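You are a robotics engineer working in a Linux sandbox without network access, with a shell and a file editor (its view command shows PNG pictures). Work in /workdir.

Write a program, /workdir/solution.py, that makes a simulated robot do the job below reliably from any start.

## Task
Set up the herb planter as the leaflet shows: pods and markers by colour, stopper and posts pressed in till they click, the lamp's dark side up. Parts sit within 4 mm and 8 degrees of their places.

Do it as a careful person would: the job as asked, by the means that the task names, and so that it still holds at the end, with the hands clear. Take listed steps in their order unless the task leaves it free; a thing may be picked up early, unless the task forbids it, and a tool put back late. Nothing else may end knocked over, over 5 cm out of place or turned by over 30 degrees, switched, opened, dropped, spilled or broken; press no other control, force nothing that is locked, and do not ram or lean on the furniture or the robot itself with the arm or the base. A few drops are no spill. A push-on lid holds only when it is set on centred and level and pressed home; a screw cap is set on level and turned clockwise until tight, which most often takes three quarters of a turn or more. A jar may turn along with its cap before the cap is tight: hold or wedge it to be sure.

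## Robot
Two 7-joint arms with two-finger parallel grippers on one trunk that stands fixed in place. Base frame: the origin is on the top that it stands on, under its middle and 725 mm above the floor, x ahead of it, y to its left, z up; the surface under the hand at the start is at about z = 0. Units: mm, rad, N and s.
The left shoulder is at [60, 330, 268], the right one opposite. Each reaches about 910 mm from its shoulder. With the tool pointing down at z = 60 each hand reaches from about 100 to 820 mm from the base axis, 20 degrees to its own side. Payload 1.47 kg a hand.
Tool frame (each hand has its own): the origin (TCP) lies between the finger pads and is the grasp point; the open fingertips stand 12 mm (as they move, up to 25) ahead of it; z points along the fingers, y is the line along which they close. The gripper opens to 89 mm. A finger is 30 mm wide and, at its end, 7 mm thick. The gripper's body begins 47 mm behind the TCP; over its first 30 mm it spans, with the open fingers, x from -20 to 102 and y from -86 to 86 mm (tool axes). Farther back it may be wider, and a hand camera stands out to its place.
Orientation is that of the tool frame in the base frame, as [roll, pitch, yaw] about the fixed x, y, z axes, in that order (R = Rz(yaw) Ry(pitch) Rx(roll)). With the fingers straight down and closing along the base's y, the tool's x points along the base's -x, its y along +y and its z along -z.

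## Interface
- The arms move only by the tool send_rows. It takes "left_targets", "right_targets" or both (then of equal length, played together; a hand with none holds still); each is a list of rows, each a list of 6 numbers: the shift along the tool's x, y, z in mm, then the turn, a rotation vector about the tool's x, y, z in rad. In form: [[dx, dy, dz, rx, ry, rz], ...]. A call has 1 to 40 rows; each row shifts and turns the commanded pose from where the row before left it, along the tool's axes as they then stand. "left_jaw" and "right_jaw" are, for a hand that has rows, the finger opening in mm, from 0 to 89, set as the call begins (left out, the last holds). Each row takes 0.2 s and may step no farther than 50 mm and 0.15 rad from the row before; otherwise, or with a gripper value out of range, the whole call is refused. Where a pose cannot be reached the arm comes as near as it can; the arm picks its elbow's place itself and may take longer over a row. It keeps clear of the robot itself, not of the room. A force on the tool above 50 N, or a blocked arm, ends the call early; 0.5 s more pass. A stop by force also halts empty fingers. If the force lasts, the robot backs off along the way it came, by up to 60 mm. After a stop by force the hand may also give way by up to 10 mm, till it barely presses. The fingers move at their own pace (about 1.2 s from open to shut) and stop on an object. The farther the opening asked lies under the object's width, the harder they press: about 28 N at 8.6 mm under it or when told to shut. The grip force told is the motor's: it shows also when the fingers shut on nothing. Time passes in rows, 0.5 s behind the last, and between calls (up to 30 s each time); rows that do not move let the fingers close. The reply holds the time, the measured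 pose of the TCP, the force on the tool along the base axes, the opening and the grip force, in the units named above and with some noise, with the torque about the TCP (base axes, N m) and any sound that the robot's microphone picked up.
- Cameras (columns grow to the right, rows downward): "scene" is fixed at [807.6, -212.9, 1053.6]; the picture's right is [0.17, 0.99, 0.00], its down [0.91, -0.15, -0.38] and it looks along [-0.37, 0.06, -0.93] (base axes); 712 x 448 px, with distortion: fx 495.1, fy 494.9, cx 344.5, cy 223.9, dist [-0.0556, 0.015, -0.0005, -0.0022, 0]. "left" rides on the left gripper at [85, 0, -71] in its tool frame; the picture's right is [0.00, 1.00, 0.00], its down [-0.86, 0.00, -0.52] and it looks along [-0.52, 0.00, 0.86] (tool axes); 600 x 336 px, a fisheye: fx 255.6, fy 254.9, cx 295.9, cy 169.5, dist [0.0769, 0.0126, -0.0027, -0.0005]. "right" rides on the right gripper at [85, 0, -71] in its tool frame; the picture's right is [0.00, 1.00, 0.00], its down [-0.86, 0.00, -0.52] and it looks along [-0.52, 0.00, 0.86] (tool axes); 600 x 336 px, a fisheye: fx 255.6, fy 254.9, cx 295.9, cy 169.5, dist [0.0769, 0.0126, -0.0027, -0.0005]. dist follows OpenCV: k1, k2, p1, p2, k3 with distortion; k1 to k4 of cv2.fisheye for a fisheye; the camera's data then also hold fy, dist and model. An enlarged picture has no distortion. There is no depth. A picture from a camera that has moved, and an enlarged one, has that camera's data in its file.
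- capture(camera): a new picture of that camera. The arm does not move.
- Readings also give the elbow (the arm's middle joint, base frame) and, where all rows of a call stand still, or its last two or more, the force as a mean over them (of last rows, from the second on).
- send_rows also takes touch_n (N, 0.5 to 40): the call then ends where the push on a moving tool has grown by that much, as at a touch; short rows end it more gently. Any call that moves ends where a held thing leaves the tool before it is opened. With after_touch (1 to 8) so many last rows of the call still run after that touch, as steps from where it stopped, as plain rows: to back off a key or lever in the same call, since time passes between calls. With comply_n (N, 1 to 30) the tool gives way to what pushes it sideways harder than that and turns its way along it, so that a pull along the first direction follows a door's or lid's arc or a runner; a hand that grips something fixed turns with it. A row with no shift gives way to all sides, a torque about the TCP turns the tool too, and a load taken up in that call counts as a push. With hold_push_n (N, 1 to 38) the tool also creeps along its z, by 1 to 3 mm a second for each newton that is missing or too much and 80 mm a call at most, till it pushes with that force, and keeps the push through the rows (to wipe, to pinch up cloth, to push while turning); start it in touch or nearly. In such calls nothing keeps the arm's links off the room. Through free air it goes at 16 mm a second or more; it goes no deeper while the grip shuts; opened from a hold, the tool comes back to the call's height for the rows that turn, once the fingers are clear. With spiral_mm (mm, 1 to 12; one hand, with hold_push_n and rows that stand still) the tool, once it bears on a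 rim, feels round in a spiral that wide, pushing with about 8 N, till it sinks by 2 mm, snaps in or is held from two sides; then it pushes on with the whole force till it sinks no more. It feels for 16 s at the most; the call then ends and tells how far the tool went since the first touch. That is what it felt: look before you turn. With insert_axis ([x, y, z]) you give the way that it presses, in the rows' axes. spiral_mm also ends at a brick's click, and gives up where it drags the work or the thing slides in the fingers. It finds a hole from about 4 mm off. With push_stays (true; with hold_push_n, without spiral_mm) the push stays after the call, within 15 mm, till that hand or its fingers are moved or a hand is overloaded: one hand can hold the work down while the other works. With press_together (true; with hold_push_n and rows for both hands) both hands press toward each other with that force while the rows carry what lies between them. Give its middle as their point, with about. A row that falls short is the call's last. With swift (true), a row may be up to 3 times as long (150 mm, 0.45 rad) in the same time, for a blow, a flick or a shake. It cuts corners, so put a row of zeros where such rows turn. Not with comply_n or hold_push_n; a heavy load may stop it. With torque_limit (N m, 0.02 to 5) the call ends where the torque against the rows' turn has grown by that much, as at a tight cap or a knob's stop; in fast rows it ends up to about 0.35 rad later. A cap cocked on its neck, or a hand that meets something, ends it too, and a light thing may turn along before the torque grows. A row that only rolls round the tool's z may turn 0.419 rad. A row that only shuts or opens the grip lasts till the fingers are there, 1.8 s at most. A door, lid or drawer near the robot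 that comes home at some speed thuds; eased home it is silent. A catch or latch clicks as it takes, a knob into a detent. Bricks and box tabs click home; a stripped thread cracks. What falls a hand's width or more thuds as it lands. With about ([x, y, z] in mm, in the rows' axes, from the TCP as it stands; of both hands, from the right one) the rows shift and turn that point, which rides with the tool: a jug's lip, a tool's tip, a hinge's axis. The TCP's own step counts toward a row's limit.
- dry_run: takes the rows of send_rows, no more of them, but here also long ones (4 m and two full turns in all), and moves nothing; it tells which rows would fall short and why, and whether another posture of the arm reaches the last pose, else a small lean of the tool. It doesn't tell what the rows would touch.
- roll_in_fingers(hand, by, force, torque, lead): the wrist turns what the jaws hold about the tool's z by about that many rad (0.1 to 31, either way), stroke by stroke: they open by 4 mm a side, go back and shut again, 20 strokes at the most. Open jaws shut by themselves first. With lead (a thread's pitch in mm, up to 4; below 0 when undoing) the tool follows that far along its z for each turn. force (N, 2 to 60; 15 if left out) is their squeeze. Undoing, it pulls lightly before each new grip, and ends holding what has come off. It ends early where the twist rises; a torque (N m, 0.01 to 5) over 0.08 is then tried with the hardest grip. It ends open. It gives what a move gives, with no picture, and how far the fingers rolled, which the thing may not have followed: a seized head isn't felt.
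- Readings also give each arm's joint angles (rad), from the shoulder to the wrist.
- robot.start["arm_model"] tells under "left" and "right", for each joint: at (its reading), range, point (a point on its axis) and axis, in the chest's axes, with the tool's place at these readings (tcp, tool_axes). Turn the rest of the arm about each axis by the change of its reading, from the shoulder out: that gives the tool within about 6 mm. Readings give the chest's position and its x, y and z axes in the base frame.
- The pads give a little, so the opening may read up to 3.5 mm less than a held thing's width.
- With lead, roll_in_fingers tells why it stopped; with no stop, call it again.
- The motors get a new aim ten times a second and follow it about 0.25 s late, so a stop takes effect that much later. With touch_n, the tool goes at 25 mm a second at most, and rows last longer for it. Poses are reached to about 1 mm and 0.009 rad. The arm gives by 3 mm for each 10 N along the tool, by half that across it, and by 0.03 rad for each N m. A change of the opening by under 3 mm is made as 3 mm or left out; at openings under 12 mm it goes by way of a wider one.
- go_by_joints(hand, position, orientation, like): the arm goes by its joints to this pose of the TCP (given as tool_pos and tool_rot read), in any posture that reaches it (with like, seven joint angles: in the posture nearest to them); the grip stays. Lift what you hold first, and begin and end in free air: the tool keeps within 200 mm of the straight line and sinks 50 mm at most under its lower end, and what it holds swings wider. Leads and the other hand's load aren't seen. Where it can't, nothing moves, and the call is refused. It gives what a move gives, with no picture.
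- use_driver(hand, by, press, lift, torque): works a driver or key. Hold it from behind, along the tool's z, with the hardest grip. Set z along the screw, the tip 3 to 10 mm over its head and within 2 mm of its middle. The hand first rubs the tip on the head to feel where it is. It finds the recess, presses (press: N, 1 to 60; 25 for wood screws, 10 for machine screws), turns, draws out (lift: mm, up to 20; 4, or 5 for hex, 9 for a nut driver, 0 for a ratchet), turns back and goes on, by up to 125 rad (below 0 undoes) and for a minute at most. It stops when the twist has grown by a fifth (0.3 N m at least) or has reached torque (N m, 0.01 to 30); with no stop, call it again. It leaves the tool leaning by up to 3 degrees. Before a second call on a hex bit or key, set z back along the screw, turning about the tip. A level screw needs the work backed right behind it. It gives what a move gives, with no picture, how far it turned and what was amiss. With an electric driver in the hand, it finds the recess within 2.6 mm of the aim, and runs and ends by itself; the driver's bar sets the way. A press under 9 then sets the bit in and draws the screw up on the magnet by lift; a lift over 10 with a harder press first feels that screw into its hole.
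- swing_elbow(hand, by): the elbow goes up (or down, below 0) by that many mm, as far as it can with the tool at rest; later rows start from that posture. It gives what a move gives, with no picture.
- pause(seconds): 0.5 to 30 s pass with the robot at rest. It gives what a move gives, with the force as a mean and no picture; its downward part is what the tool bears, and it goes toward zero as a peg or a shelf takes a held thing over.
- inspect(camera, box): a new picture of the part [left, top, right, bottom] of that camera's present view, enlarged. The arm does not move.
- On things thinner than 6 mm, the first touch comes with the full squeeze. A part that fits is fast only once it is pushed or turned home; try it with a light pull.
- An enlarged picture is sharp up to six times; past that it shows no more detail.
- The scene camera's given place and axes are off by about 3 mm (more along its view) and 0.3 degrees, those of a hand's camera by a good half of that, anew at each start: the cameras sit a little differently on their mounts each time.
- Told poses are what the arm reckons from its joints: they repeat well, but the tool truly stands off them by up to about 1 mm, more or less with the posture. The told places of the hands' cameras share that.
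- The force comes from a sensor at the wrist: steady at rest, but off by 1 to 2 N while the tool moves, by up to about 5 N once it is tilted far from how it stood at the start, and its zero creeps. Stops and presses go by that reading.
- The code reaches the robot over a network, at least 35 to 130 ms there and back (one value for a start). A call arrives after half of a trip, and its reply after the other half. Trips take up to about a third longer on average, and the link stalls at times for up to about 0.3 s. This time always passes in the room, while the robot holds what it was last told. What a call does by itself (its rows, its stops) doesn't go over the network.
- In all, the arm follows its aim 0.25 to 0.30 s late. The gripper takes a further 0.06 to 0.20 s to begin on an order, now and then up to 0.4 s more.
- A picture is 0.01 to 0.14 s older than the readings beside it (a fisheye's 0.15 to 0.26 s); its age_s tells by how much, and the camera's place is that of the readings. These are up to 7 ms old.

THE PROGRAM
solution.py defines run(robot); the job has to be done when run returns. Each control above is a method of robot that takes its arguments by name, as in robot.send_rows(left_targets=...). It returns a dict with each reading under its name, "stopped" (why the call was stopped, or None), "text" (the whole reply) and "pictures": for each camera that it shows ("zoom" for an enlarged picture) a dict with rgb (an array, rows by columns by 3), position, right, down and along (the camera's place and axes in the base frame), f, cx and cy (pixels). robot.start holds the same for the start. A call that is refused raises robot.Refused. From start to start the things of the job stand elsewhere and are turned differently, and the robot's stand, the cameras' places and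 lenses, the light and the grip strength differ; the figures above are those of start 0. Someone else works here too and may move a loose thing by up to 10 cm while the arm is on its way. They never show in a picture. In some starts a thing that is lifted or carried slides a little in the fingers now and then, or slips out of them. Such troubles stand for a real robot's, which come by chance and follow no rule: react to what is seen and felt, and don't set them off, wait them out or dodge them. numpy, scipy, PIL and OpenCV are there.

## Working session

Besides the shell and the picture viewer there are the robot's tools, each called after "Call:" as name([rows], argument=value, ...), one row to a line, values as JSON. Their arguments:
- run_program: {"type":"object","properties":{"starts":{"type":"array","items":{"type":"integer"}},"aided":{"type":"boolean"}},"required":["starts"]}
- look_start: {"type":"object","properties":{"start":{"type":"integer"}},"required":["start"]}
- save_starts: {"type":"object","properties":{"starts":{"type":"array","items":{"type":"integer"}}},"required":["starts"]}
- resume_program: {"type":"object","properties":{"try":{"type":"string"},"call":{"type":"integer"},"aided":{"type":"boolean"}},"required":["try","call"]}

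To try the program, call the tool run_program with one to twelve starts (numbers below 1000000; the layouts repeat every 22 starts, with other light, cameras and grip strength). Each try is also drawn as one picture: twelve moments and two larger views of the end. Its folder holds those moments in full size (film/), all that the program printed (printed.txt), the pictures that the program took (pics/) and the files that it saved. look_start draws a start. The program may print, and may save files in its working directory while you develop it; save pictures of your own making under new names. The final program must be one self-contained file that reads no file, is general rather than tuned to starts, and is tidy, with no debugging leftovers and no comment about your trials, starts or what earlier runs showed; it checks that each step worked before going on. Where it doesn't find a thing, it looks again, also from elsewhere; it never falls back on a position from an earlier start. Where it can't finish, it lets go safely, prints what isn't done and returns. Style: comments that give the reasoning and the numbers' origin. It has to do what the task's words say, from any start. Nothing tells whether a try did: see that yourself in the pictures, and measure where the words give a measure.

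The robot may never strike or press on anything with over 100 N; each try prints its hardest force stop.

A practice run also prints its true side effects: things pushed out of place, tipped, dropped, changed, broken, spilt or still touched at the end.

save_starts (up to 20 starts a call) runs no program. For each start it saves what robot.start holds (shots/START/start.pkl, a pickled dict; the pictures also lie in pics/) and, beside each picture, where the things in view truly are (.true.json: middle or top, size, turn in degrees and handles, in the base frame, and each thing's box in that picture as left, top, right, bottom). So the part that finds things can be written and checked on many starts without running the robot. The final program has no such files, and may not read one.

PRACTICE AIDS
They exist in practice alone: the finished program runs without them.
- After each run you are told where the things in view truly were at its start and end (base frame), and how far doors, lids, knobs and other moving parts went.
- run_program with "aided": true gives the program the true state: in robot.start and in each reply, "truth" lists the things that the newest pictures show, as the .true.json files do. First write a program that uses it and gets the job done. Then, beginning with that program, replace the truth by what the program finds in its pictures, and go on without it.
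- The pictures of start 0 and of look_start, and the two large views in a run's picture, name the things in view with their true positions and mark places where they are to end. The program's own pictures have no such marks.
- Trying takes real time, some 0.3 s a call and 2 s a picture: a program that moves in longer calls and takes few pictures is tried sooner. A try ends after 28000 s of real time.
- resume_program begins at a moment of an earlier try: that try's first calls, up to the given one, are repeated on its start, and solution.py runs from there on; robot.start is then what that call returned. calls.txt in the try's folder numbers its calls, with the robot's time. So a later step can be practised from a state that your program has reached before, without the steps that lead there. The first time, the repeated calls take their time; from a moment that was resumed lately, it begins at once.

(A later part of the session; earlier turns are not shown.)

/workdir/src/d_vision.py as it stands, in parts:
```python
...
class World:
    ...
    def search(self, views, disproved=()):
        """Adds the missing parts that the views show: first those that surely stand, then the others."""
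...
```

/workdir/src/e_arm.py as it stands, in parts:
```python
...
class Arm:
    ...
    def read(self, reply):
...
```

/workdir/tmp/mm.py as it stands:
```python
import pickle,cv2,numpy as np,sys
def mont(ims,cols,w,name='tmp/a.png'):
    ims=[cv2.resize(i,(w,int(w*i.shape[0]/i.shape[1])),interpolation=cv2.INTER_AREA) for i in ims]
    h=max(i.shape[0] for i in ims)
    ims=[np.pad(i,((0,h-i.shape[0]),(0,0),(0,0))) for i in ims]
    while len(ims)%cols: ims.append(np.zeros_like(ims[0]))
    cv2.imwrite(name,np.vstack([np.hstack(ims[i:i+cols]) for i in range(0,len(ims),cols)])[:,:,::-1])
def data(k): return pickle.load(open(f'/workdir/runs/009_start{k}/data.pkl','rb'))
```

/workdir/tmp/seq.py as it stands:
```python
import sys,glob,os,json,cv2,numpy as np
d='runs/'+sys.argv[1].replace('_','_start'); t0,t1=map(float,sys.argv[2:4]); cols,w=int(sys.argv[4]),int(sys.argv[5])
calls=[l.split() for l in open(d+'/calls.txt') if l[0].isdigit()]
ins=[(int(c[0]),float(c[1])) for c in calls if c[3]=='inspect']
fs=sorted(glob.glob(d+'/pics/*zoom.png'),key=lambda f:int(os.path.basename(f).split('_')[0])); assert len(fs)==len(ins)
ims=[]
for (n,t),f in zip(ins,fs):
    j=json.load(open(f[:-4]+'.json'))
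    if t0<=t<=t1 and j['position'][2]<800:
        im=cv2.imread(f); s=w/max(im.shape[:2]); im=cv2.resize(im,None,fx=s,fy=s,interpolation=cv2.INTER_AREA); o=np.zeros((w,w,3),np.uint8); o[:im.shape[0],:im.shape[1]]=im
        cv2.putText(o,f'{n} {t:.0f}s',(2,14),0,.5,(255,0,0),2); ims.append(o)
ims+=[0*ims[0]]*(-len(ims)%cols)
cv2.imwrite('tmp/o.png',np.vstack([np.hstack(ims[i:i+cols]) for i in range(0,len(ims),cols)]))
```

```bash
cd /workdir && cat src/d_vision.py
```

```text
# ---------------------------------------------------------------------------------------- seeing

# How far a fit may move a pose (standard deviations along and about the three axes).
STANDING = np.array([30, 30, 0.03, 0.0003, 0.0003, 0.3])
LOOSE = np.array([30, 30, 2.0, 0.3, 0.3, 0.3])
FREE = np.array([30, 30, 30, 0.3, 0.3, 0.3])
UNMOVED = np.array([1.5, 1.5, 0.7, 0.002, 0.002, 0.01])


def camera_pose(picture):
    return pose(picture["position"], np.array([picture["right"], picture["down"], picture["along"]], float).T)


class View:
    """An enlarged picture (these have no distortion), with the solids of the robot that hide parts of it."""

    def __init__(self, picture, mount_error, robot_solids):
        self.image = cv2.GaussianBlur(np.asarray(picture["rgb"], np.float32), (0, 0), 0.8)
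        self.told = camera_pose(picture)
        self.camera = self.told @ mount_error
        self.focal, self.centre = picture["f"], np.array([picture["cx"], picture["cy"]])
        self.robot_solids = robot_solids

    @property
    def eye(self):
        return self.camera[:3, 3]

    def pixels(self, points):
        local = (points - self.eye) @ self.camera[:3, :3]
        return local[..., :2] * (self.focal / np.maximum(local[..., 2:], 1)) + self.centre

    def border(self, points):
        """How many pixels inside the picture the points lie."""
        pixels = self.pixels(points)
        return np.minimum(pixels, self.image.shape[1::-1] - pixels).min(-1)

    def at_height(self, pixels, z):
        rays = np.c_[(pixels - self.centre) / self.focal, np.ones(len(pixels))] @ self.camera[:3, :3].T
        return self.eye + rays * (z - self.eye[2]) / np.minimum(rays[:, 2:], -0.01)

    def pixel_size(self, point):
        return max(1.0, (point - self.eye) @ self.camera[:3, 2]) / self.focal

    def colours(self, points):
        """The colours at a table of points."""
        return cv2.remap(self.image, self.pixels(points).astype(np.float32), None, cv2.INTER_LINEAR,
                         borderMode=cv2.BORDER_REPLICATE)

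    def colours_when_shifted(self, points, shifts):
        """The same as [point, shift]. Searches spend their time here, hence the single precision."""
        points, shifts = (np.float32(v @ self.camera[:3, :3]).T for v in (points - self.eye, shifts))
        x, y, z = points[:, :, None] + np.ascontiguousarray(shifts)[:, None]
        scale, (cx, cy) = float(self.focal) / z, self.centre.tolist()
        return cv2.remap(self.image, x * scale + cx, y * scale + cy, cv2.INTER_NEAREST,
                         borderMode=cv2.BORDER_REPLICATE)

    def mask(self, colour):
        hsv = cv2.cvtColor(self.image / 255, cv2.COLOR_RGB2HSV)
        hsv[..., 0] = (hsv[..., 0] + 30) % 360 - 30
        return cv2.inRange(hsv, *np.array(COLOURS[colour], float).T) > 0

    def edges(self, shape, T, others):
        """The edge samples that show: their points, the directions out across them, and their tones."""
        pixel = self.pixel_size(apply(T, shape.middle))
        near = shape.edges if T[2, 3] < PLANTER_TOP else shape.edges_on_planter
        edges = near if pixel < 0.55 else shape.edges_from_afar
        sight = unit(apply(inverse(T), self.eye) - edges[:, 0])
        facing = np.einsum("nij,nj->ni", edges[:, 3:5], sight)
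        shown = np.where(edges[:, 4].any(1), (facing[:, 0] > 0) != (facing[:, 1] > 0), facing[:, 0] > 0.2)
        edges, sight = edges[shown], sight[shown]
        across = unit(np.cross(edges[:, 1], sight))
        across *= np.sign((across * edges[:, 2]).sum(1, keepdims=True))
        points = apply(T, edges[:, 0])
        # Other things are taken a little larger, so that their own edges are not mistaken for these.
        shown = (self.border(points) > 4) & ~(others + self.robot_solids).hide(points, self.eye, -3 * pixel)
        if len(shape.solids.half) > 1:
            shown &= ~shape.solids.moved(T).hide(points, self.eye, shrink=1.1)
        return points[shown], across[shown] @ T[:3, :3].T, edges[shown, 5:].transpose(0, 2, 1)

    def offsets(self, shape, T, others, reach):
        """Looks across each edge sample for its step in tone, up to `reach` mm or 3 pixels away.

        Gives the samples' points and directions, how far out the step lies, how clear it is (0 to 1),
        and how exact such an offset is.
        """
        points, across, tones = self.edges(shape, T, others)
        pixel = self.pixel_size(apply(T, shape.middle))
        noise = max(0.35, 0.7 * pixel)
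        if len(points) == 0:
            return points, across, np.zeros(0), np.zeros(0), noise
        step = 0.7 * pixel
        reach = max(reach, 3 * pixel)
        count = int(reach / step) + 3
        out = np.arange(-count, count + 1) * step
        colours = self.colours(points[:, None] + out[:, None] * across[:, None])
        light = np.clip(colours.max((1, 2), keepdims=True) / 160, 0.33, 1)  # in shadow, all steps are smaller
        profile = colours @ tones / light
        drop = (profile[:, :-4] - profile[:, 4:]).max(2)
        before, here, after, out = drop[:, :-2], drop[:, 1:-1], drop[:, 2:], out[3:-3]
        clear = np.clip(here, 0, 1.5) * ((here >= before) & (here > after))
        best = np.arange(len(points)), (clear * (1 - 0.5 * (out / reach) ** 2)).argmax(1)
        bend = np.minimum(before[best] - 2 * here[best] + after[best], -1e-6)
        offset = out[best[1]] + step * np.clip(0.5 * (before[best] - after[best]) / bend, -0.5, 0.5)
        return points, across, offset, np.clip(1.25 * clear[best] - 0.25, 0, 1), noise

    def agreement(self, shape, T, known):
        """The share of the edges found at pose T; those that only tell of the `known` direction do not count."""
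        _, across, offsets, clear, _ = self.offsets(shape, T, Solids(), 2.0)
        weights = np.minimum(1, 3 - 3 * (across @ known) ** 2)
        return weights @ (clear * np.exp(-0.5 * (offsets / 0.9) ** 2)) / (weights.sum() + 0.5)


class Fit(Thing):
    """A shape's pose, moved from a guess until its edges lie on those in the views.

    `freedom` holds the guess's standard deviations, in the axes and about the origin of `frame`.
    Afterwards `share` is the part of the edges that was found, and `evidence` adds up found less
    missing samples, so that of two poses the one that explains more of the picture wins.
    """

    def __init__(self, shape, guess, views, others, freedom, frame=None, reach=5.0):
        frame = pose(apply(guess, shape.middle)) if frame is None else frame
        axes, change = frame[:3, :3], np.zeros(6)
        super().__init__(shape, guess)
        for reach in np.geomspace(reach, 1.5, 5):
            rows, offsets, clear, noise = [], [], [], []
            for view in views:
                points, across, *found = view.offsets(shape, self.pose, others, reach)
                arms = apply(inverse(frame), points) - change[:3]
                rows.append(np.c_[across @ axes, np.cross(arms, across @ axes), np.ones(len(points))])
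                for pile, values in zip((offsets, clear, noise), found):
                    pile.append(np.broadcast_to(values, len(points)))
            rows, offsets, clear, noise = (np.concatenate(pile) for pile in (rows, offsets, clear, noise))
            # Blur and light swell an outline a little; a seventh unknown keeps that from passing for nearness.
            step = robust_step(rows, offsets, clear / noise ** 2, np.maximum(noise, reach / 4),
                               [*freedom, 0.2], np.r_[change, 0])
            change += step[:6]
            self.pose = frame @ pose(change[:3], turn(change[3:])) @ inverse(frame) @ guess
        found = clear * np.exp(-0.5 * ((offsets - rows @ step) / (1.5 * noise)) ** 2)
        self.samples = len(found)
        self.share, self.evidence = found.sum() / max(len(found), 12), (found - 0.5).sum()
        # A cylinder's outline is much the same either way up, so a fallen pose has to be clearly better.
        self.merit = self.evidence - min(11, 3 + 0.04 * self.samples) * max(0.0, self.tilt - 0.6)


def robust_step(rows, offsets, weights, scale, freedom, change):
    """A least squares step in which offsets far beyond `scale` count little."""
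    step, prior = np.zeros(len(change)), 1 / np.asarray(freedom) ** 2
    for widen in (3, 1.5, 1, 1):
        # Neighbouring samples share their errors, so about four of them count as one.
        w = weights / 4 / (1 + ((offsets - rows @ step) / (2 * widen * scale)) ** 2) ** 2
        step = np.linalg.solve((rows.T * w) @ rows + np.diag(prior), rows.T @ (w * offsets) - prior * change)
    return step


def best_shift(shape, T, shifts, views, others):
    """Tries pose T at each of the shifts, by the step in tone across some of its edge samples."""
    scores = 0
    for view in views:
        points, across, tones = view.edges(shape, T, others)
        if len(points) < 8:
            return -np.inf, T
        some = np.linspace(0, len(points) - 1, min(len(points), 48)).astype(int)
        probe = 0.8 * shape.grain * across[some]
        inside, outside = (view.colours_when_shifted(points[some] + side * probe, shifts) for side in (-1, 1))
        steps = (inside - outside) @ tones[some].astype(np.float32)
        scores += np.tanh(0.7 * np.maximum(steps[..., 0], steps[..., 1])).mean(0)
    return scores.max(), shifted(T, shifts[scores.argmax()])


def best_fit(shape, guesses, views, others, freedom, count=4, frame=None):
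    """Fits the best few of the (score, pose) guesses and keeps the one with the most evidence."""
    guesses = sorted(guesses, key=lambda guess: -guess[0])[:count]
    fits = [Fit(shape, T, views, others, freedom, frame, 2 * shape.grain) for _, T in guesses]
    return max(fits, key=lambda fit: fit.merit)


def find_in_fingers(kind, T, pads, view, was_pushed):
    """The pose of a part that was last at T. It can turn about the pads and slide down, or up if it was pushed."""
    if kind in MARKERS.values() and angle(view.eye - pads[:3, 3], T[:3, 2]) < 0.35:
        return Thing(kind, T)  # its plate hides its stem, so the picture has nothing to tell
    closing = pads[:3, 1]
    down = unit(closing * closing[2] - Z)

    def slid(way, by):
        return shifted(pads @ pose(R=turn(by * Y)) @ inverse(pads) @ T, way * down)

    def worth(change):
        """One picture leaves much open, so a change has to show the more clearly the larger it is."""
        way, by = change
        doubt = 0.1 * (way != 0) + 0.004 * abs(way) + 0.1 * (abs(by) > 0.02) + 0.5 * abs(by)
        return view.agreement(kind, slid(way, by), closing) - doubt

    ways = np.arange(-15 if was_pushed else 0, 21, 1.5)
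    turns = np.linspace(-0.3, 0.3, 41 if kind.size[2] > 60 else 21)  # steps that move its end by about 1 mm
    guess = slid(*max(itertools.product(ways, turns), key=worth))
    return Fit(kind, guess, [view], Solids(), [0.3, 0.2, 0.4, 0.003, 0.01, 0.003], pads, 2)


def find_in_seat(kind, home, views, others):
    """The pose of a part that has been put at `home`: there, unless a raised or tipped pose fits clearly better."""
    there = Fit(kind, home, views, others, [1.0, 1.0, 0.7, 0.015, 0.015, 0.03])
    pivot = home @ pose(12 * Z)
    tipped = [pivot @ pose(-12 * Z, turn(lean)) for lean in radial(around(6), min(0.2, 12 / kind.size.max()))]
    guesses = [(0, T) for T in tipped + [shifted(home, z * Z) for z in (0, 5, 10, 15, 25)]]
    other = best_fit(kind, guesses, views, others, [0.7, 0.7, 3, 0.1, 0.1, 0.2], len(guesses), pivot)
    return other if other.share > there.share + 0.15 else there


def turns_about_z(shape, R=np.eye(3), span=2 * np.pi):
    """R turned about the vertical in steps that move the shape's ends by about two grains."""
    if shape.is_round and abs(R[2, 2]) > 0.99:
        return [R]
    count = int(np.ceil(span * shape.size.max() / 2 / (2.5 * shape.grain)))
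    return [turn(a * Z) @ R for a in np.arange(count) * span / count]


def blobs(view, mask, spacing):
    """The pixels of each patch of a mask, thinned out to about `spacing` mm."""
    # Highlights, lettering and a pod's seed hole leave gaps of up to 14 mm in a patch.
    gap = int(7 / view.pixel_size(view.at_height(view.centre[None], 40)[0])) * 2 + 1
    mask = cv2.erode(cv2.dilate(mask.astype(np.uint8), np.ones((gap + 4, gap + 4))), np.ones((gap, gap)))
    count, labels, stats, middles = cv2.connectedComponentsWithStats(mask)
    for label in range(1, count):
        left, top, width, height, area = stats[label]
        step = spacing / view.pixel_size(view.at_height(middles[[label]], 40)[0])
        grid = np.mgrid[left:left + width - 1:step, top:top + height - 1:step].reshape(2, -1).T
        grid = grid[labels[grid[:, 1].round().astype(int), grid[:, 0].round().astype(int)] == label]
        if len(grid) >= 6 and area > 50:
            yield grid


def find_planter(view):
    seeds = [view.at_height(pixels, BOARD_TOP + PLANTER_TOP) for pixels in blobs(view, view.mask("pale"), 6)]
    seeds = [places[(places[:, 0] > 0) & (norm(places, axis=1) < 1000)] for places in seeds]
    seeds = [(places, places.mean(0)) for places in seeds if len(places) > 150]  # a fifth of its top at least
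    guesses = [best_shift(PLANTER, pose(middle - R @ PLANTER.spot, R), places - middle, [view], Solids())
               for places, middle in seeds for R in turns_about_z(PLANTER)]
    return best_fit(PLANTER, guesses, [view], Solids(), STANDING, 8) if guesses else None


def find_around(shape, centre, reach, turns, view, others):
    """Looks for a large thing at all places within `reach` of a point."""
    steps = np.arange(-reach, reach + 1, shape.grain)
    shifts = np.array(list(itertools.product(steps, steps, [0.0])))
    guesses = [best_shift(shape, pose(centre, R), shifts, [view], others) for R in turns]
    return best_fit(shape, guesses, [view], others, STANDING)


def either_end_first(fit, views, others):
    """A cylinder's outline does not tell its ends apart, so its marks are also tried the other way round."""
    flipped = fit.pose @ pose(2 * fit.shape.middle, turn(np.pi * X))
    return max(fit, Fit(fit.shape, flipped, views, others, LOOSE), key=lambda fit: fit.merit)


def find_perched(kind, middle, views, others):
    """The pose of a squat part within 30 mm of a point. It may rest on anything, so this takes two views."""
    shifts = np.array(list(itertools.product(np.arange(-30, 31, 4.0), repeat=3)))
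    turns = [R for tilt in np.linspace(0, np.pi, 9) for R in turns_about_z(kind, turn(tilt * X))]
    guesses = [best_shift(kind, pose(middle - R @ kind.middle, R), shifts, views, others) for R in turns]
    return either_end_first(best_fit(kind, guesses, views, others, FREE, 10), views, others)


def calibrate(views, planter, others, camera_freedom, planter_freedom):
    """How a camera sits on its mount, and the planter's pose, from views of the planter."""
    change, start = np.zeros(12), planter
    for reach in (12, 8, 5, 3, 2, 1.5, 1.5):
        mount_error = pose(change[:3], turn(change[3:6]))
        planter = pose(start[:3, 3] + change[6:9], turn(change[9:]) @ start[:3, :3])
        rows, offsets, weights = [], [], []
        for view in views:
            view.camera = view.told @ mount_error
            points, across, offset, clear, noise = view.offsets(PLANTER, planter, others, reach)
            axes = view.camera[:3, :3]
            rows.append(np.c_[-across @ axes, -np.cross(points - view.eye, across) @ axes,
                              across, np.cross(points - planter[:3, 3], across)])
            offsets.append(offset)
            weights.append(clear / noise ** 2)
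        change += robust_step(*map(np.concatenate, (rows, offsets, weights)), reach / 4,
                              np.r_[camera_freedom, planter_freedom], change)
    return mount_error, planter


KIT = {LAMP: 1, BASKET: 3, **dict.fromkeys(PODS.values(), 1), STOPPER: 1, **dict.fromkeys(MARKERS.values(), 1),
       DOME: 3, POST: 2}
TABLE = box((-1500, 1500), (-1500, 1500), (-200, 0))
MAST = cylinder(62, 0, 210) + cylinder(30, 210, 1000)
SURE, LIKELY, DOUBTFUL = 0.75, 0.5, 0.4  # shares of a part's edges that have to be found


class World:
    """What is known to stand on the table."""

    def __init__(self, planter, board, leaflet, table_outline):
        self.planter, self.board, self.leaflet, self.table_outline = planter, board, leaflet, table_outline
        self.parts, self.empty_holders = [], []
        self.vanished = []  # parts that were not where they should have been
        self.dropped = set()  # kinds of which one has left the fingers, and may now lie anywhere

    def solids(self, *without):
        things = [self.planter, self.leaflet, *self.parts]
        holders = sum((seat.kind.holder.moved(seat.pose) for seat in self.empty_holders), MAST)
        return sum((thing.solids for thing in things if thing not in without), holders)

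    def missing(self, kind):
        return KIT[kind] - sum(part.kind is kind for part in self.parts)

    def forget(self, part):
        self.parts.remove(part)
        self.vanished.append(part)

    def move_planter(self, T):
        self.planter.pose = T
        for part in self.parts:
            if part.seat:
                part.pose = part.seat.pose

    def on_table(self, points, margin):
        corners = self.table_outline
        inward = unit(np.cross(Z, np.roll(corners, -1, 0) - corners))
        return (points @ inward.T - (corners * inward).sum(1)).min(1) > margin

    def in_work_area(self, points, margin):
        """The parts are laid out on and beside the board, and may be moved by 100 mm or roll a little."""
        return self.on_table(points, margin) & (self.board.margin(points) > margin - 230)

    def work_area(self):
        """Points 30 mm apart, just above the board and the table round it."""
        places = np.array(list(itertools.product(range(0, 1001, 30), range(-900, 901, 30), [30.0])))
        return places[self.in_work_area(places, -30)]

    def places(self, kind, view, pixels, height):
        """The points that the pixels show, if they lie at this height above whatever a part can rest on."""
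        places = view.at_height(pixels, height)
        for support in [self.board] + [self.planter] * (kind in self.dropped):
            higher = view.at_height(pixels, height + support.pose[2, 3] + support.shape.size[2])
            places = np.where(support.margin(higher)[:, None] > 0, higher, places)
        return places

    def guesses(self, shape, R, view, pixels, others, level=True):
        """For each turn of R about the vertical, the best of the places where the pixels could show the shape."""
        height = shape.spot @ R[2] - (shape.points @ R[2]).min()
        if shape is not shape.bare:
            places = view.at_height(pixels, BOARD_TOP + height)
        elif level:
            places = self.places(shape, view, pixels, height)
        else:
            places = view.at_height(pixels, height)
            places = places[np.abs(self.board.margin(places) + 15) < 25]
        if len(places) == 0:
            return []
        middle = places[np.argmin(norm(places - places.mean(0), axis=1))]
        return [best_shift(shape, pose(middle - R @ shape.spot, R), places - middle, [view], others)
                for R in turns_about_z(shape, R, np.pi if R[2, 2] > 0.99 else 2 * np.pi)]

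    def standing(self, kind, views, pixels, others):
        shape = kind.with_holder
        return best_fit(shape, self.guesses(shape, np.eye(3), views[0], pixels, others), views, others, STANDING)

    def anyhow(self, kind, views, pixels, others):
        """The best reading of some pixels of the first view as a part that stands, leans or lies."""
        standing = self.standing(kind, views, pixels, others)
        if not kind.is_squat and kind not in self.dropped:  # any long edge would pass for a lying post
            return standing
        tilts = (0, np.pi / 2, np.pi) if kind.is_squat else (0,) if kind is LAMP else (np.pi / 2,)
        turns = [turn(tilt * X) for tilt in tilts] + [ON_EDGE] * (kind in MARKERS.values())
        guesses = [guess for R in turns for guess in self.guesses(kind, R, views[0], pixels, others)]
        if kind.is_squat:  # half on the board, half on the table
            guesses += self.guesses(kind, turn(0.38 * X), views[0], pixels, others, level=False)
        loose = best_fit(kind, guesses, views, others, LOOSE, 10)
        if kind.is_round:
            loose = either_end_first(loose, views, others)
        nearly_standing = loose.tilt < 0.15 and abs(loose.middle[2] - standing.middle[2]) < 4
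        return standing if standing.merit > loose.merit - (20 if nearly_standing else 4) else loose

    def unexplained(self, kind, view, pixels, others):
        """Those of the pixels that lie where the part can be, and do not show a known thing."""
        places = self.places(kind, view, pixels, kind.spot[2] - kind.with_holder.points[:, 2].min())
        keep = self.on_table(places, -30) if kind in self.dropped else self.in_work_area(places, -30)
        keep[keep] = ~(others + view.robot_solids).hide(places[keep], view.eye, shrink=-3.0)
        return pixels[keep]

    def patches(self, kind, views):
        """The patches in a part's colour, each from a view that shows it well; large ones are cut up."""
        for view in views:
            for pixels in blobs(view, view.mask(kind.colour), kind.grain):
                pixels = self.unexplained(kind, view, pixels, self.solids())
                if len(pixels) < 6:
                    continue
                places = view.at_height(pixels, BOARD_TOP + kind.spot[2]) - (kind.spot - kind.middle)
                central = view.border(places) >= np.max([other.border(places) for other in views], 0)
                cells = (places - places.min(0))[:, :2] // max(90, kind.size[0]) @ [1, 100]
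                for cell in np.unique(cells[central]):
                    yield view, pixels[cells == cell]

    def plausible(self, part):
        """Enough of a found part has to show, its holder has to be on the board, and it has to have room."""
        core = apply(part.pose, 0.8 * part.kind.points + 0.2 * part.kind.middle)
        return (part.samples >= 24 + 12 * min(part.tilt, 1) and self.on_table(part.middle[None], -5)[0]
                and (part.shape is part.kind or self.board.margin(part.middle) > 0)
                and all(other.solids.clearance(core) > -1 for other in (self.planter, self.leaflet, *self.parts)))

    def search(self, views, disproved=()):
        """Adds the missing parts that the views show: first those that surely stand, then the others."""
        for read, enough in ((self.standing, SURE), (self.anyhow, LIKELY)):
            for kind in filter(self.missing, KIT):
                found = [(read(kind, [view], pixels, self.solids()), view, pixels)
                         for view, pixels in self.patches(kind, views)]
                while found and self.missing(kind):
                    found.sort(key=lambda entry: entry[0].merit + 0.2 * entry[0].samples)  # half hidden ones last
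                    part, view, pixels = found.pop()
                    seen_before = any(old.kind is kind and norm(old.middle - part.middle) < 10 for old in disproved)
                    if part.share > enough and not seen_before and self.plausible(part):
                        self.parts.append(part)
                        rest = self.unexplained(kind, view, pixels, self.solids())
                        if len(rest) >= 6:
                            found.append((read(kind, [view], rest, self.solids()), view, rest))

    def update(self, whole, tiles, held):
        """Follows the planter if it has moved, drops the parts that are gone and seeks the missing ones."""
        planter, others = self.planter, self.solids(self.planter)
        if Fit(PLANTER, planter.pose, tiles, others, UNMOVED).share < SURE:
            found = find_around(PLANTER, planter.pose[:3, 3], 130, turns_about_z(PLANTER), whole, Solids())
            if found.merit > Fit(PLANTER, planter.pose, [whole], Solids(), UNMOVED).merit + 5:
                self.move_planter(found.pose)
        for part in [part for part in self.parts if not part.seat and part not in held]:
            found = Fit(part.shape, part.pose, tiles, self.solids(part), UNMOVED)
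            if found.samples >= 24 and found.share < LIKELY:
                self.parts.remove(part)
        self.search(tiles, disproved=self.vanished)


def find_world(view):
    """The planter, the board under it, the leaflet behind that, and the table's outline; None if unsure."""
    planter = find_planter(view)
    if planter is None or planter.share < LIKELY:
        return None
    board = find_around(BOARD, planter.middle * [1, 1, 0], 200, turns_about_z(BOARD, span=np.pi), view, planter.solids)
    if board.pose[:3, 1] @ board.middle > 0:
        board.pose = board.pose @ spin(np.pi)  # its y now points to the robot's side
    turns = [board.pose[:3, :3] @ turn(a * Z) @ turn(LEAFLET_SLOPE * X) for a in np.arange(-0.6, 0.61, 0.05)]
    leaflet = find_around(LEAFLET, apply(board.pose, [0, 220, 0]), 250, turns, view, planter.solids)
    wood = cv2.morphologyEx(view.mask("wood").astype(np.uint8), cv2.MORPH_OPEN, np.ones((5, 5), np.uint8))
    contour = max(cv2.findContours(wood, cv2.RETR_EXTERNAL, cv2.CHAIN_APPROX_SIMPLE)[0], key=cv2.contourArea)
    hull = cv2.convexHull(view.at_height(contour[:, 0], 0)[:, :2].astype(np.float32))[:, 0]
    return World(planter, board, leaflet, np.c_[hull, np.zeros(len(hull))])


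def read_leaflet(leaflet, view):
    """The herbs' colours, counted from the stopper, in the panel "from above" at the sheet's lower right."""
    panel = np.stack(np.meshgrid(np.arange(10, 200.0), np.arange(16, 81.0), [0.0]), -1)[:, :, 0]
    picture = view.colours(apply(leaflet.pose, panel))
    picture /= np.percentile(picture, 80, (0, 1))  # the paper is taken as white
    hue, saturation, brightness = cv2.split(cv2.cvtColor(picture, cv2.COLOR_RGB2HSV))
    along = {}
    for colour in ("blue", *HERBS):
        low, high = COLOURS[colour][0]
        shown = ((hue - low) % 360 < high - low) & (saturation > 0.15) & (brightness > 0.5)
        if shown.sum() < 60:  # each disc covers about 300 square mm
            return None
        along[colour] = np.median(panel[shown, 0])
    return sorted(HERBS, key=lambda herb: abs(along[herb] - along["blue"]))
```

```bash
cd /workdir && python3 tmp/seq.py 040_258 535 590 5 380 && cp tmp/o.png tmp/o1.png; grep -n "258" /dev/null; ls runs/040_start258/film
```

```text
00_0s.png
01_39s.png
02_100s.png
03_141s.png
04_222s.png
05_307s.png
06_472s.png
07_650s.png
08_804s.png
09_941s.png
10_1161s.png
11_1298s.png
```

View /workdir/tmp/o1.png

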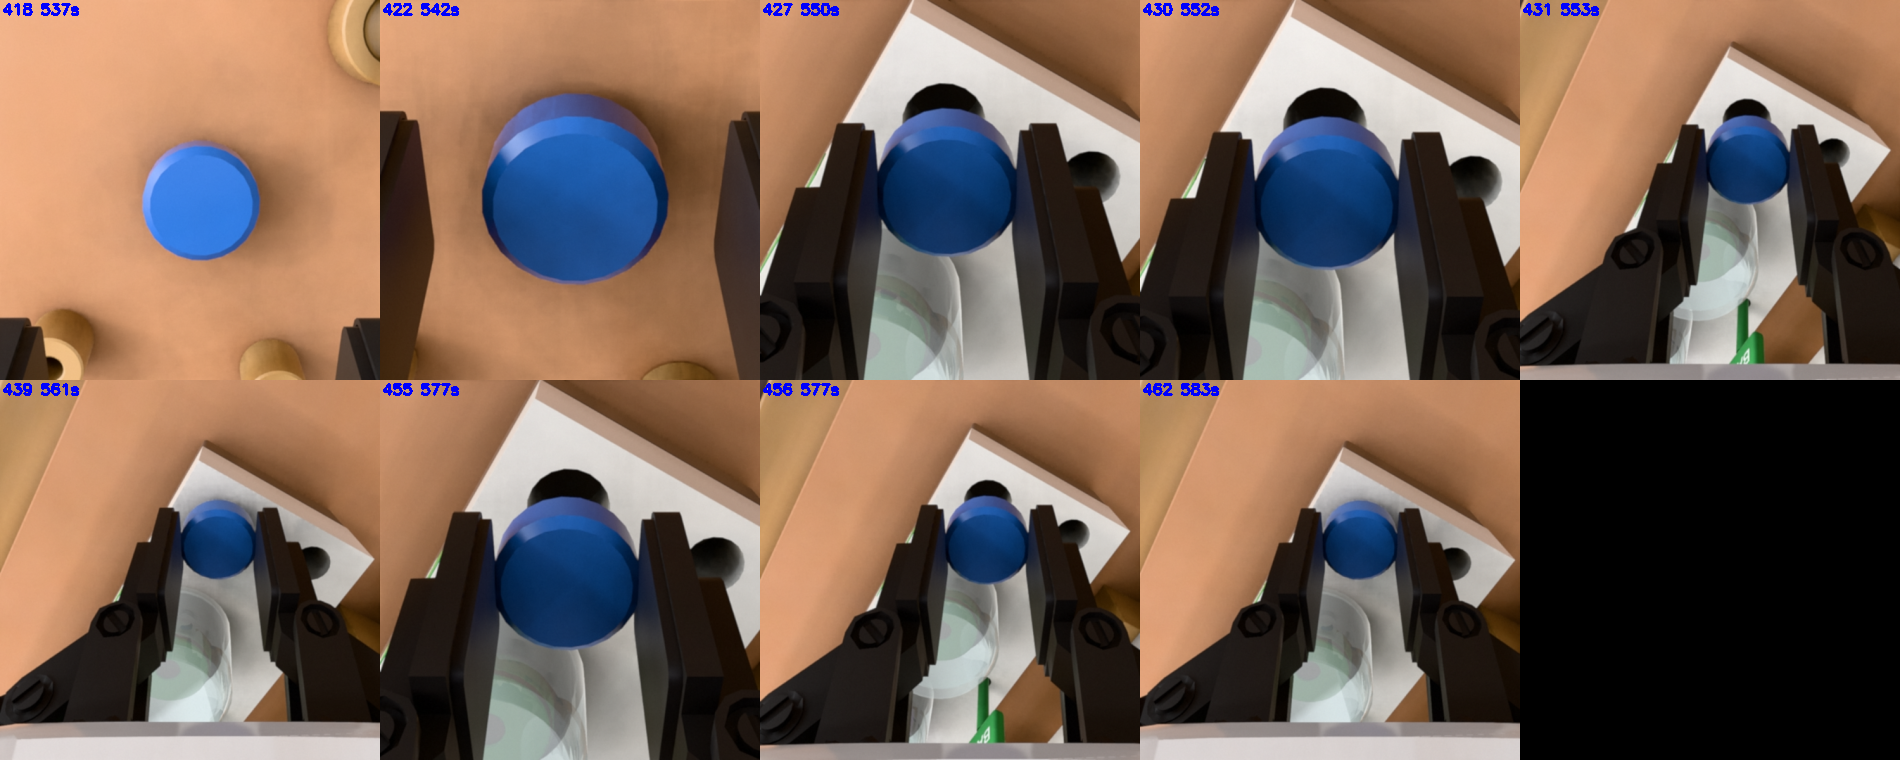

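```bash
cd /workdir && cp -r runs/040_start258 tmp/keep258; cp -r runs/040_start262 tmp/keep262; cp -r runs/040_start264 tmp/keep264; cat tmp/lib.py; for k in 221 223 224 228; do sed -n '/===== stopper/,/===== post/p' runs/038_start$k/log.txt | grep -E "grip|load|down|nudge|press|snap" | cut -c1-170; echo; done; python3 - <<'E'
import glob,re
H=[]
for f in glob.glob('/workdir/runs/*/log.txt'):
    t=open(f).read()
    m=re.search(r'===== stopper(.*?)===== post',t,re.S)
    if m:
        d=re.findall(r' down \S+ (\S+) (\w+)',m.group(1)); p=re.findall(r' press (\S+)',m.group(1)); c=re.findall(r'change (\S+)',m.group(1))
        if d and int(f.split('/')[-2][:3])>=20: H.append((f.split('/')[-2][:3]+f.split('/')[-2][9:],c,[x[0] for x in d],p))
for h in H:
    if max(map(float,h[1] or [0]))>1.5 or len(h[2])>1: print(h)
import numpy as np
print(len(H),np.percentile([float(h[2][0]) for h in H],[0,5,25,50,75,95,100]))
E
```

```text
import sys,glob,pickle,time
sys.path.insert(0,'/workdir/tmp')
from mm import *
for _f in sorted(glob.glob('/workdir/src/[a-z]_*.py')): exec(compile(open(_f).read(),_f,'exec'),globals())
np.set_printoptions(precision=2,suppress=True,linewidth=160)
def shape_of(n):
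    w=n.split()
    if 'pod' in w: return PODS[w[0]]
    if 'marker' in w: return MARKERS[w[0]]
    return dict(planter=PLANTER,basket=BASKET,dome=DOME,lamp=LAMP,stopper=STOPPER,post=POST)[w[-1]]
def true_pose(t): return pose(list(t['centre'][:2])+[t['foot_top_z'][0] if 'foot_top_z' in t else 12],turn(np.radians(t.get('yaw',0))*Z))
def draw(view,items,others=Solids(),crop=None,scale=1):
    im=np.ascontiguousarray(view.image.clip(0,255).astype(np.uint8))
    im=cv2.resize(im,None,fx=scale,fy=scale,interpolation=cv2.INTER_CUBIC)
    for sh,T in items:
        p,a,o,c,n=view.offsets(sh,T,others,1.5)
        for uv,oo,cc in zip(view.pixels(p),o,c):
            g=cc*np.exp(-.5*(oo/1.5/n)**2)
            cv2.circle(im,tuple((((uv+.5)*scale-.5)*16).astype(int)),20,(0,255,255) if g>.5 else (255,0,255),-1,cv2.LINE_AA,4)
    if crop is not None:
        u,v=(view.pixels(crop[0])*scale).astype(int); r=int(crop[1]/view.pixel_size(crop[0])*scale)
        im=cv2.getRectSubPix(im,(2*r,2*r),(float(u),float(v)))
    return im
sys.path.insert(0,'/workdir/dev'); import cam0
class FView(View):
    def __init__(s,p,*a): View.__init__(s,p,*a); s.p=dict(p)
    def pixels(s,P):
        s.p.update(position=s.eye,right=s.camera[:3,0],down=s.camera[:3,1],along=s.camera[:3,2]); return cam0.project(s.p,P)
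def tune(make,params,cases,freedom,iters=4,reach=2.0):
    """cases: list of [views,pose,others]; joint fit of shape params"""
    names=list(params); p=np.array([params[n] for n in names],float)
    for it in range(iters):
        sh=make(**dict(zip(names,p))); dP=[]
        for i in range(len(p)):
            for e in (1e-4,-1e-4):
                q=p.copy(); q[i]+=e; s2=make(**dict(zip(names,q)))
                if s2.edges.shape==sh.edges.shape: break
            dP.append((s2.edges[:,0]-sh.edges[:,0])/e)
        dP=np.array(dP); H=np.eye(len(p))*.3; g=np.zeros(len(p)); sh_=[]
        for c in cases:
            f=Fit(sh,c[1],c[0],c[2],freedom,reach=3); c[1]=T=f.pose; sh_.append(f.share); A=[];b=[];w=[]
            for v in c[0]:
                P,a,o,cl,n=v.offsets(sh,T,c[2],reach)
                if not len(P): continue
                idx=norm(apply(inverse(T),P)[:,None]-sh.edges[None,:,0],axis=2).argmin(1)
                A.append(np.c_[np.einsum('pnj,nj->np',dP[:,idx],a@T[:3,:3]),a,np.cross(P-apply(T,sh.middle),a)]);b.append(o);w.append(cl/n**2/(1+(o/1.2)**2)**2/4)
            if not A: continue
            A,b,w=map(np.concatenate,(A,b,w)); M=(A.T*w)@A; r=A.T@(w*b); m=len(p)
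            K=M[:m,m:]@np.linalg.inv(M[m:,m:]+np.diag(1/np.array(freedom)**2)); H+=M[:m,:m]-K@M[m:,:m]; g+=r[:m]-K@r[m:]
        p+=np.linalg.solve(H,g)
    print(sh.name,len(cases),'share',np.round(np.percentile(sh_,[0,50,100]),2),' '.join(f'{n}={v:.2f}±{s:.2f}' for n,v,s in zip(names,p,np.sqrt(np.diag(np.linalg.inv(H))))))
    return sh
import json
def loadpic(f):
    j=json.load(open(f[:-4]+'.json')); j['rgb']=cv2.imread(f)[:,:,::-1]; return j
def undist(p):
    K=np.array([[p['f'],0,p['cx']],[0,p['fy'],p['cy']],[0,0,1]]); K2=K.copy(); K2[1,1]=p['f']
    q=dict(p); q['rgb']=cv2.undistort(np.ascontiguousarray(p['rgb']),K,np.array(p['dist']),None,K2); return q
def report(W,truth):
    out=[]; left=list(W.parts)
    for t in truth:
        if t['name']=='herb planter': continue
        c=[p for p in left if p.kind is shape_of(t['name'])]
        p=min(c,key=lambda p:norm(p.middle-t['centre']),default=None)
        if p is None or norm(p.middle-t['centre'])>25: out.append(f"MISSED {t['name']} {t['centre']} tilt {t['tilt']}"); continue
        left.remove(p); e=norm(p.middle-t['centre'])
        if e>4 or abs(np.degrees(p.tilt)-t['tilt'])>5 or p.share<.65: out.append(f"{p.kind.name} e{e:.0f} tilt {np.degrees(p.tilt):.0f}/{t['tilt']} s{p.share:.2f}/{p.samples}")
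    return '; '.join(out+[f"extra {p.kind.name} {apply(inverse(W.board.pose),p.middle).round()} t{p.tilt:.1f} s{p.share:.2f}/{p.samples}" for p in left])
def wire(im,view,solids,col=(0,0,255),scale=1):
    for T,h,r in zip(solids.poses,solids.half,solids.is_round):
        base=radial(around(24),1) if r else np.array([[1,1,0],[1,-1,0],[-1,-1,0],[-1,1,0]])
        lo,hi=[(view.pixels(apply(T,(base+z*Z)*h))*scale*16).clip(-1e6,1e6).astype(np.int32) for z in(-1,1)]
        cv2.polylines(im,[lo,hi]+([] if r else list(np.stack([lo,hi],1))),True,col,1,cv2.LINE_AA,4)
    return im
def why(P,a,T,op):
    pts=gripper(round(max(op,a.opening)))[1]
    if a.load: pts=np.vstack([pts,apply(a.load_pose,a.load.kind.points)])
    S=P.obstacles(a)+P.ground(); S2=S.only(norm(S.poses[:,:2,3]-a.shoulder[:2],axis=1)>1)
    for nm,sh in (('up',a.shaft(a.aim,a.joints)),('down',a.shaft(T,a.posture(T)))):
        print('     ',nm,' '.join(f'{s.tool[2,3]:.0f}:{S.clearance(apply(s.tool,pts)):.0f}/{S2.clearance(a.links(s.joints),99)-48:.0f}/{s.joints[1]:.1f}' for s in sh))
def looks(d):
    """yields the logged looks of a run folder, with Views rebuilt"""
    import os
    calls=[l.split() for l in open(d+'/calls.log')]
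    ns=[int(c[0]) for c in calls if c[2]=='inspect']; fs=sorted(glob.glob(d+'/pics/*zoom.png'),key=lambda f:int(os.path.basename(f).split('_')[0]))
    pic=dict(zip(ns,fs)); f=open(d+'/looks.pkl','rb'); out=[]
    while True:
        try: out.append(Look(pickle.load(f),pic))
        except EOFError: return out
SH={s.name:s for s in [PLANTER,BOARD,LEAFLET,*KIT]}
def undump(t): return Thing(SH[t[0]].with_holder if t[1] else SH[t[0]],t[2])
class Look:
    def __init__(s,L,pic): s.L,s.pic,s.tag,s.n=L,pic,L['tag'],L['views'][0][0]; s.fits=[undump(t) for t in L['fits']]; s.truth=L['truth']
    def views(s):
        out=[]
        for n,cam,rs in s.L['views']:
            v=View(loadpic(s.pic[n]),np.eye(4),Solids(**rs)); v.camera=cam; out.append(v)
        return out
    def world(s):
        t=[undump(x) for x in s.L['things']]; W=World(*t[:3],s.L['table']); W.parts=t[3:]; W.empty_holders=[Seat(next(k for k in KIT if k.name==a),W.board,b,c) for a,b,c in s.L['holders']] if isinstance(s.L['holders'],list) else []; return W
class R_: pass
def planner_at(d,n):
    l=[l for l in looks(d) if l.n<=n][-1]; W=l.world(); r=R_(); r.start=pickle.load(open(f'shots/{int(d.split("start")[1])%22}/start.pkl','rb'))
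    arms=[Arm(r,s) for s in('left','right')]
    for a,(s,T,lp,j,op) in zip(arms,l.L['arms']):
        a.tool,a.joints,a.opening=T,j,op; a.aim=a.rest if apart(T,a.rest)<3 else T
    P=Planner(W,arms); P.unseen=Solids(); return l,W,arms,P
403 512s grip 29.20 28.00 [-0.1 0.1 0.1]
407 518s load s0.59/31 change 0.22 was T[0.5 0.4 0.3] tilt 0/0 now T[0.4 0.4 0.4] tilt 0/0
411 522s down 0.00 0.59 True [-0.7 -0.2 0.7] T[-0.1 -0. -0.6] tilt 0/1
414 524s nudge [ 650.9 -214. 101.8] [-1.7 -0.4 3.2]
415 525s nudge [ 651. -214. 101.7] [-3.6 -0.7 6.5]
416 526s nudge [ 651. -214. 101.7] [-3.6 -0.6 8.8]
417 527s nudge [ 650.9 -214.1 101.6] [-3.4 -0.7 11.1]
418 527s nudge [ 650.8 -214.1 101.6] [-2.8 -0.7 13.2]
419 528s nudge [ 650.9 -214. 101.5] [-4.5 -0.9 16.3]
420 529s nudge [ 650.8 -214.1 101.5] [-4.1 -0.8 19. ]
421 530s nudge [ 650.7 -214. 101.4] [-3.7 -1. 21.2]
422 531s nudge [ 650.6 -214. 101.3] [-3.6 -0.8 23.5]
423 532s nudge [ 650.6 -214.1 101.3] [-4.6 -0.2 25.2]
424 532s >> heard: snap
424 532s nudge [ 649.8 -214.3 100.4] [-4.8 -1.2 27. ]
436 542s press -0.85 [2.5 0.4 1.4] T[ 0.4 -0.3 0. ] tilt 1/0

502 639s grip 29.60 28.10 [-0.1 0.2 0.5]
506 645s load s0.52/33 change 0.19 was T[-0.3 -0.7 -0.6] tilt 0/1 now T[-0.3 -0.7 -0.5] tilt 0/1
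512 651s down 0.00 0.90 True [-0.4 0.5 1.2] T[-0.9 -0.6 0.3] tilt 0/1
515 653s nudge [ 527.1 -161.4 102.1] [-0.7 1.3 3.2]
516 654s nudge [ 527.2 -161.3 102. ] [-1.9 1.5 5.6]
517 655s nudge [ 527.2 -161.2 102. ] [-1.6 1.4 7.5]
518 656s nudge [ 527.2 -161.3 101.9] [-2.7 2.6 10.2]
519 656s nudge [ 527.1 -161.3 101.9] [-2.5 2.7 12.3]
520 657s nudge [ 527. -161.3 101.7] [-1.7 2.3 14.5]
521 658s >> heard: snap
521 658s nudge [ 526.8 -160.7 100.8] [-2.9 2.9 16.2]
529 665s press -0.47 [ 0.4 -0.7 0.8] T[-1. -0.3 0. ] tilt 0/0

409 497s grip 29.50 27.80 [0.3 0.3 0.3]
413 504s load s0.57/33 change 4.08 was T[-0.5 1.3 1.4] tilt 0/0 now T[ 0.6 -0.6 1.6] tilt 9/0
416 507s load s0.59/33 change 0.10 was T[ 1. -0.8 2.2] tilt 0/8 now T[ 1. -0.8 2.2] tilt 0/8
422 513s down 0.00 4.06 True [-0.8 -0.9 0.5] T[ 1.6 -0.5 1.5] tilt 0/8
423 514s again down 3.96 True [-0.9 -0.6 1.1]
435 540s nudge [ 553.7 -170.6 103.8] [0.7 1.6 3.9]
436 541s nudge [ 554.2 -170.9 103.6] [-0.8 3.2 6.5]
437 542s nudge [ 554.2 -170.7 103.5] [-1. 2.6 8.3]
438 543s nudge [ 554.1 -170.6 103.3] [-0.4 2. 10. ]
439 543s nudge [ 554.2 -170.7 103.3] [-1.4 3.1 12.6]
440 544s nudge [ 554.2 -170.6 103.2] [-0.7 2.8 14.6]
441 545s nudge [ 554.2 -170.5 103.2] [-2. 3. 17.]
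442 546s nudge [ 554.2 -170.4 103.1] [-1.6 2.6 19.1]
443 546s nudge [ 554.2 -170.5 103.1] [-2.1 3.3 20.4]
444 547s nudge [ 553.9 -170.2 103.2] [-1.8 2.2 21.8]
445 548s nudge [ 554. -170.2 103.1] [-2.7 3. 24.2]
446 549s >> heard: snap
446 549s nudge [ 553.6 -169.9 102.4] [-2.4 3.1 25.9]
458 558s press 1.55 [-0.2 -3.1 -0.2] T[1. 0.1 2. ] tilt 0/0

420 554s grip 29.60 27.90 [ 0. -0.1 0.1]
424 560s load s0.63/35 change 0.15 was T[0.6 0.5 0.5] tilt 0/0 now T[0.5 0.4 0.6] tilt 0/0
430 567s down 0.00 1.20 True [ 0.1 -0.1 0.7] T[0.3 0.7 0.6] tilt 0/0
433 570s nudge [ 543.3 -205.2 102.1] [-0.9 -0.1 3.9]
434 570s nudge [ 543.3 -205.1 102. ] [-1.5 -0.5 7. ]
435 571s nudge [ 543.5 -205.1 101.9] [-3.4 -1. 10.8]
436 572s nudge [ 543.4 -205.2 101.9] [-3.3 -0.3 13.6]
437 573s nudge [ 543.4 -205.2 101.8] [-3.4 -0.5 16.5]
438 574s >> heard: snap
438 574s nudge [ 542.6 -205.4 100.7] [-5. -0.9 18.9]
445 580s press -0.10 [ 1. -0.2 0.7] T[-0.3 0.5 0.2] tilt 0/0

('0209', ['1.52', '0.30'], ['-1.50', '5.23'], [])
('038224', ['4.08', '0.10'], ['4.06'], ['1.55'])
('029211', ['0.21', '0.15'], ['-0.28', '0.75'], ['-0.67'])
('025145', ['0.08', '0.18'], ['-0.13', '1.41'], ['0.21'])
('027172', ['0.23', '0.10'], ['-0.17', '0.94'], ['-0.43'])
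('029216', ['0.12', '0.15'], ['-0.34', '1.49'], ['0.22'])
('028181', ['2.55'], ['2.09'], ['-0.21'])
('029200', ['3.02'], ['-1.87'], ['-3.26'])
62 [-1.87   -0.276   0.5925  0.775   1.145   5.031   5.84  ]
```

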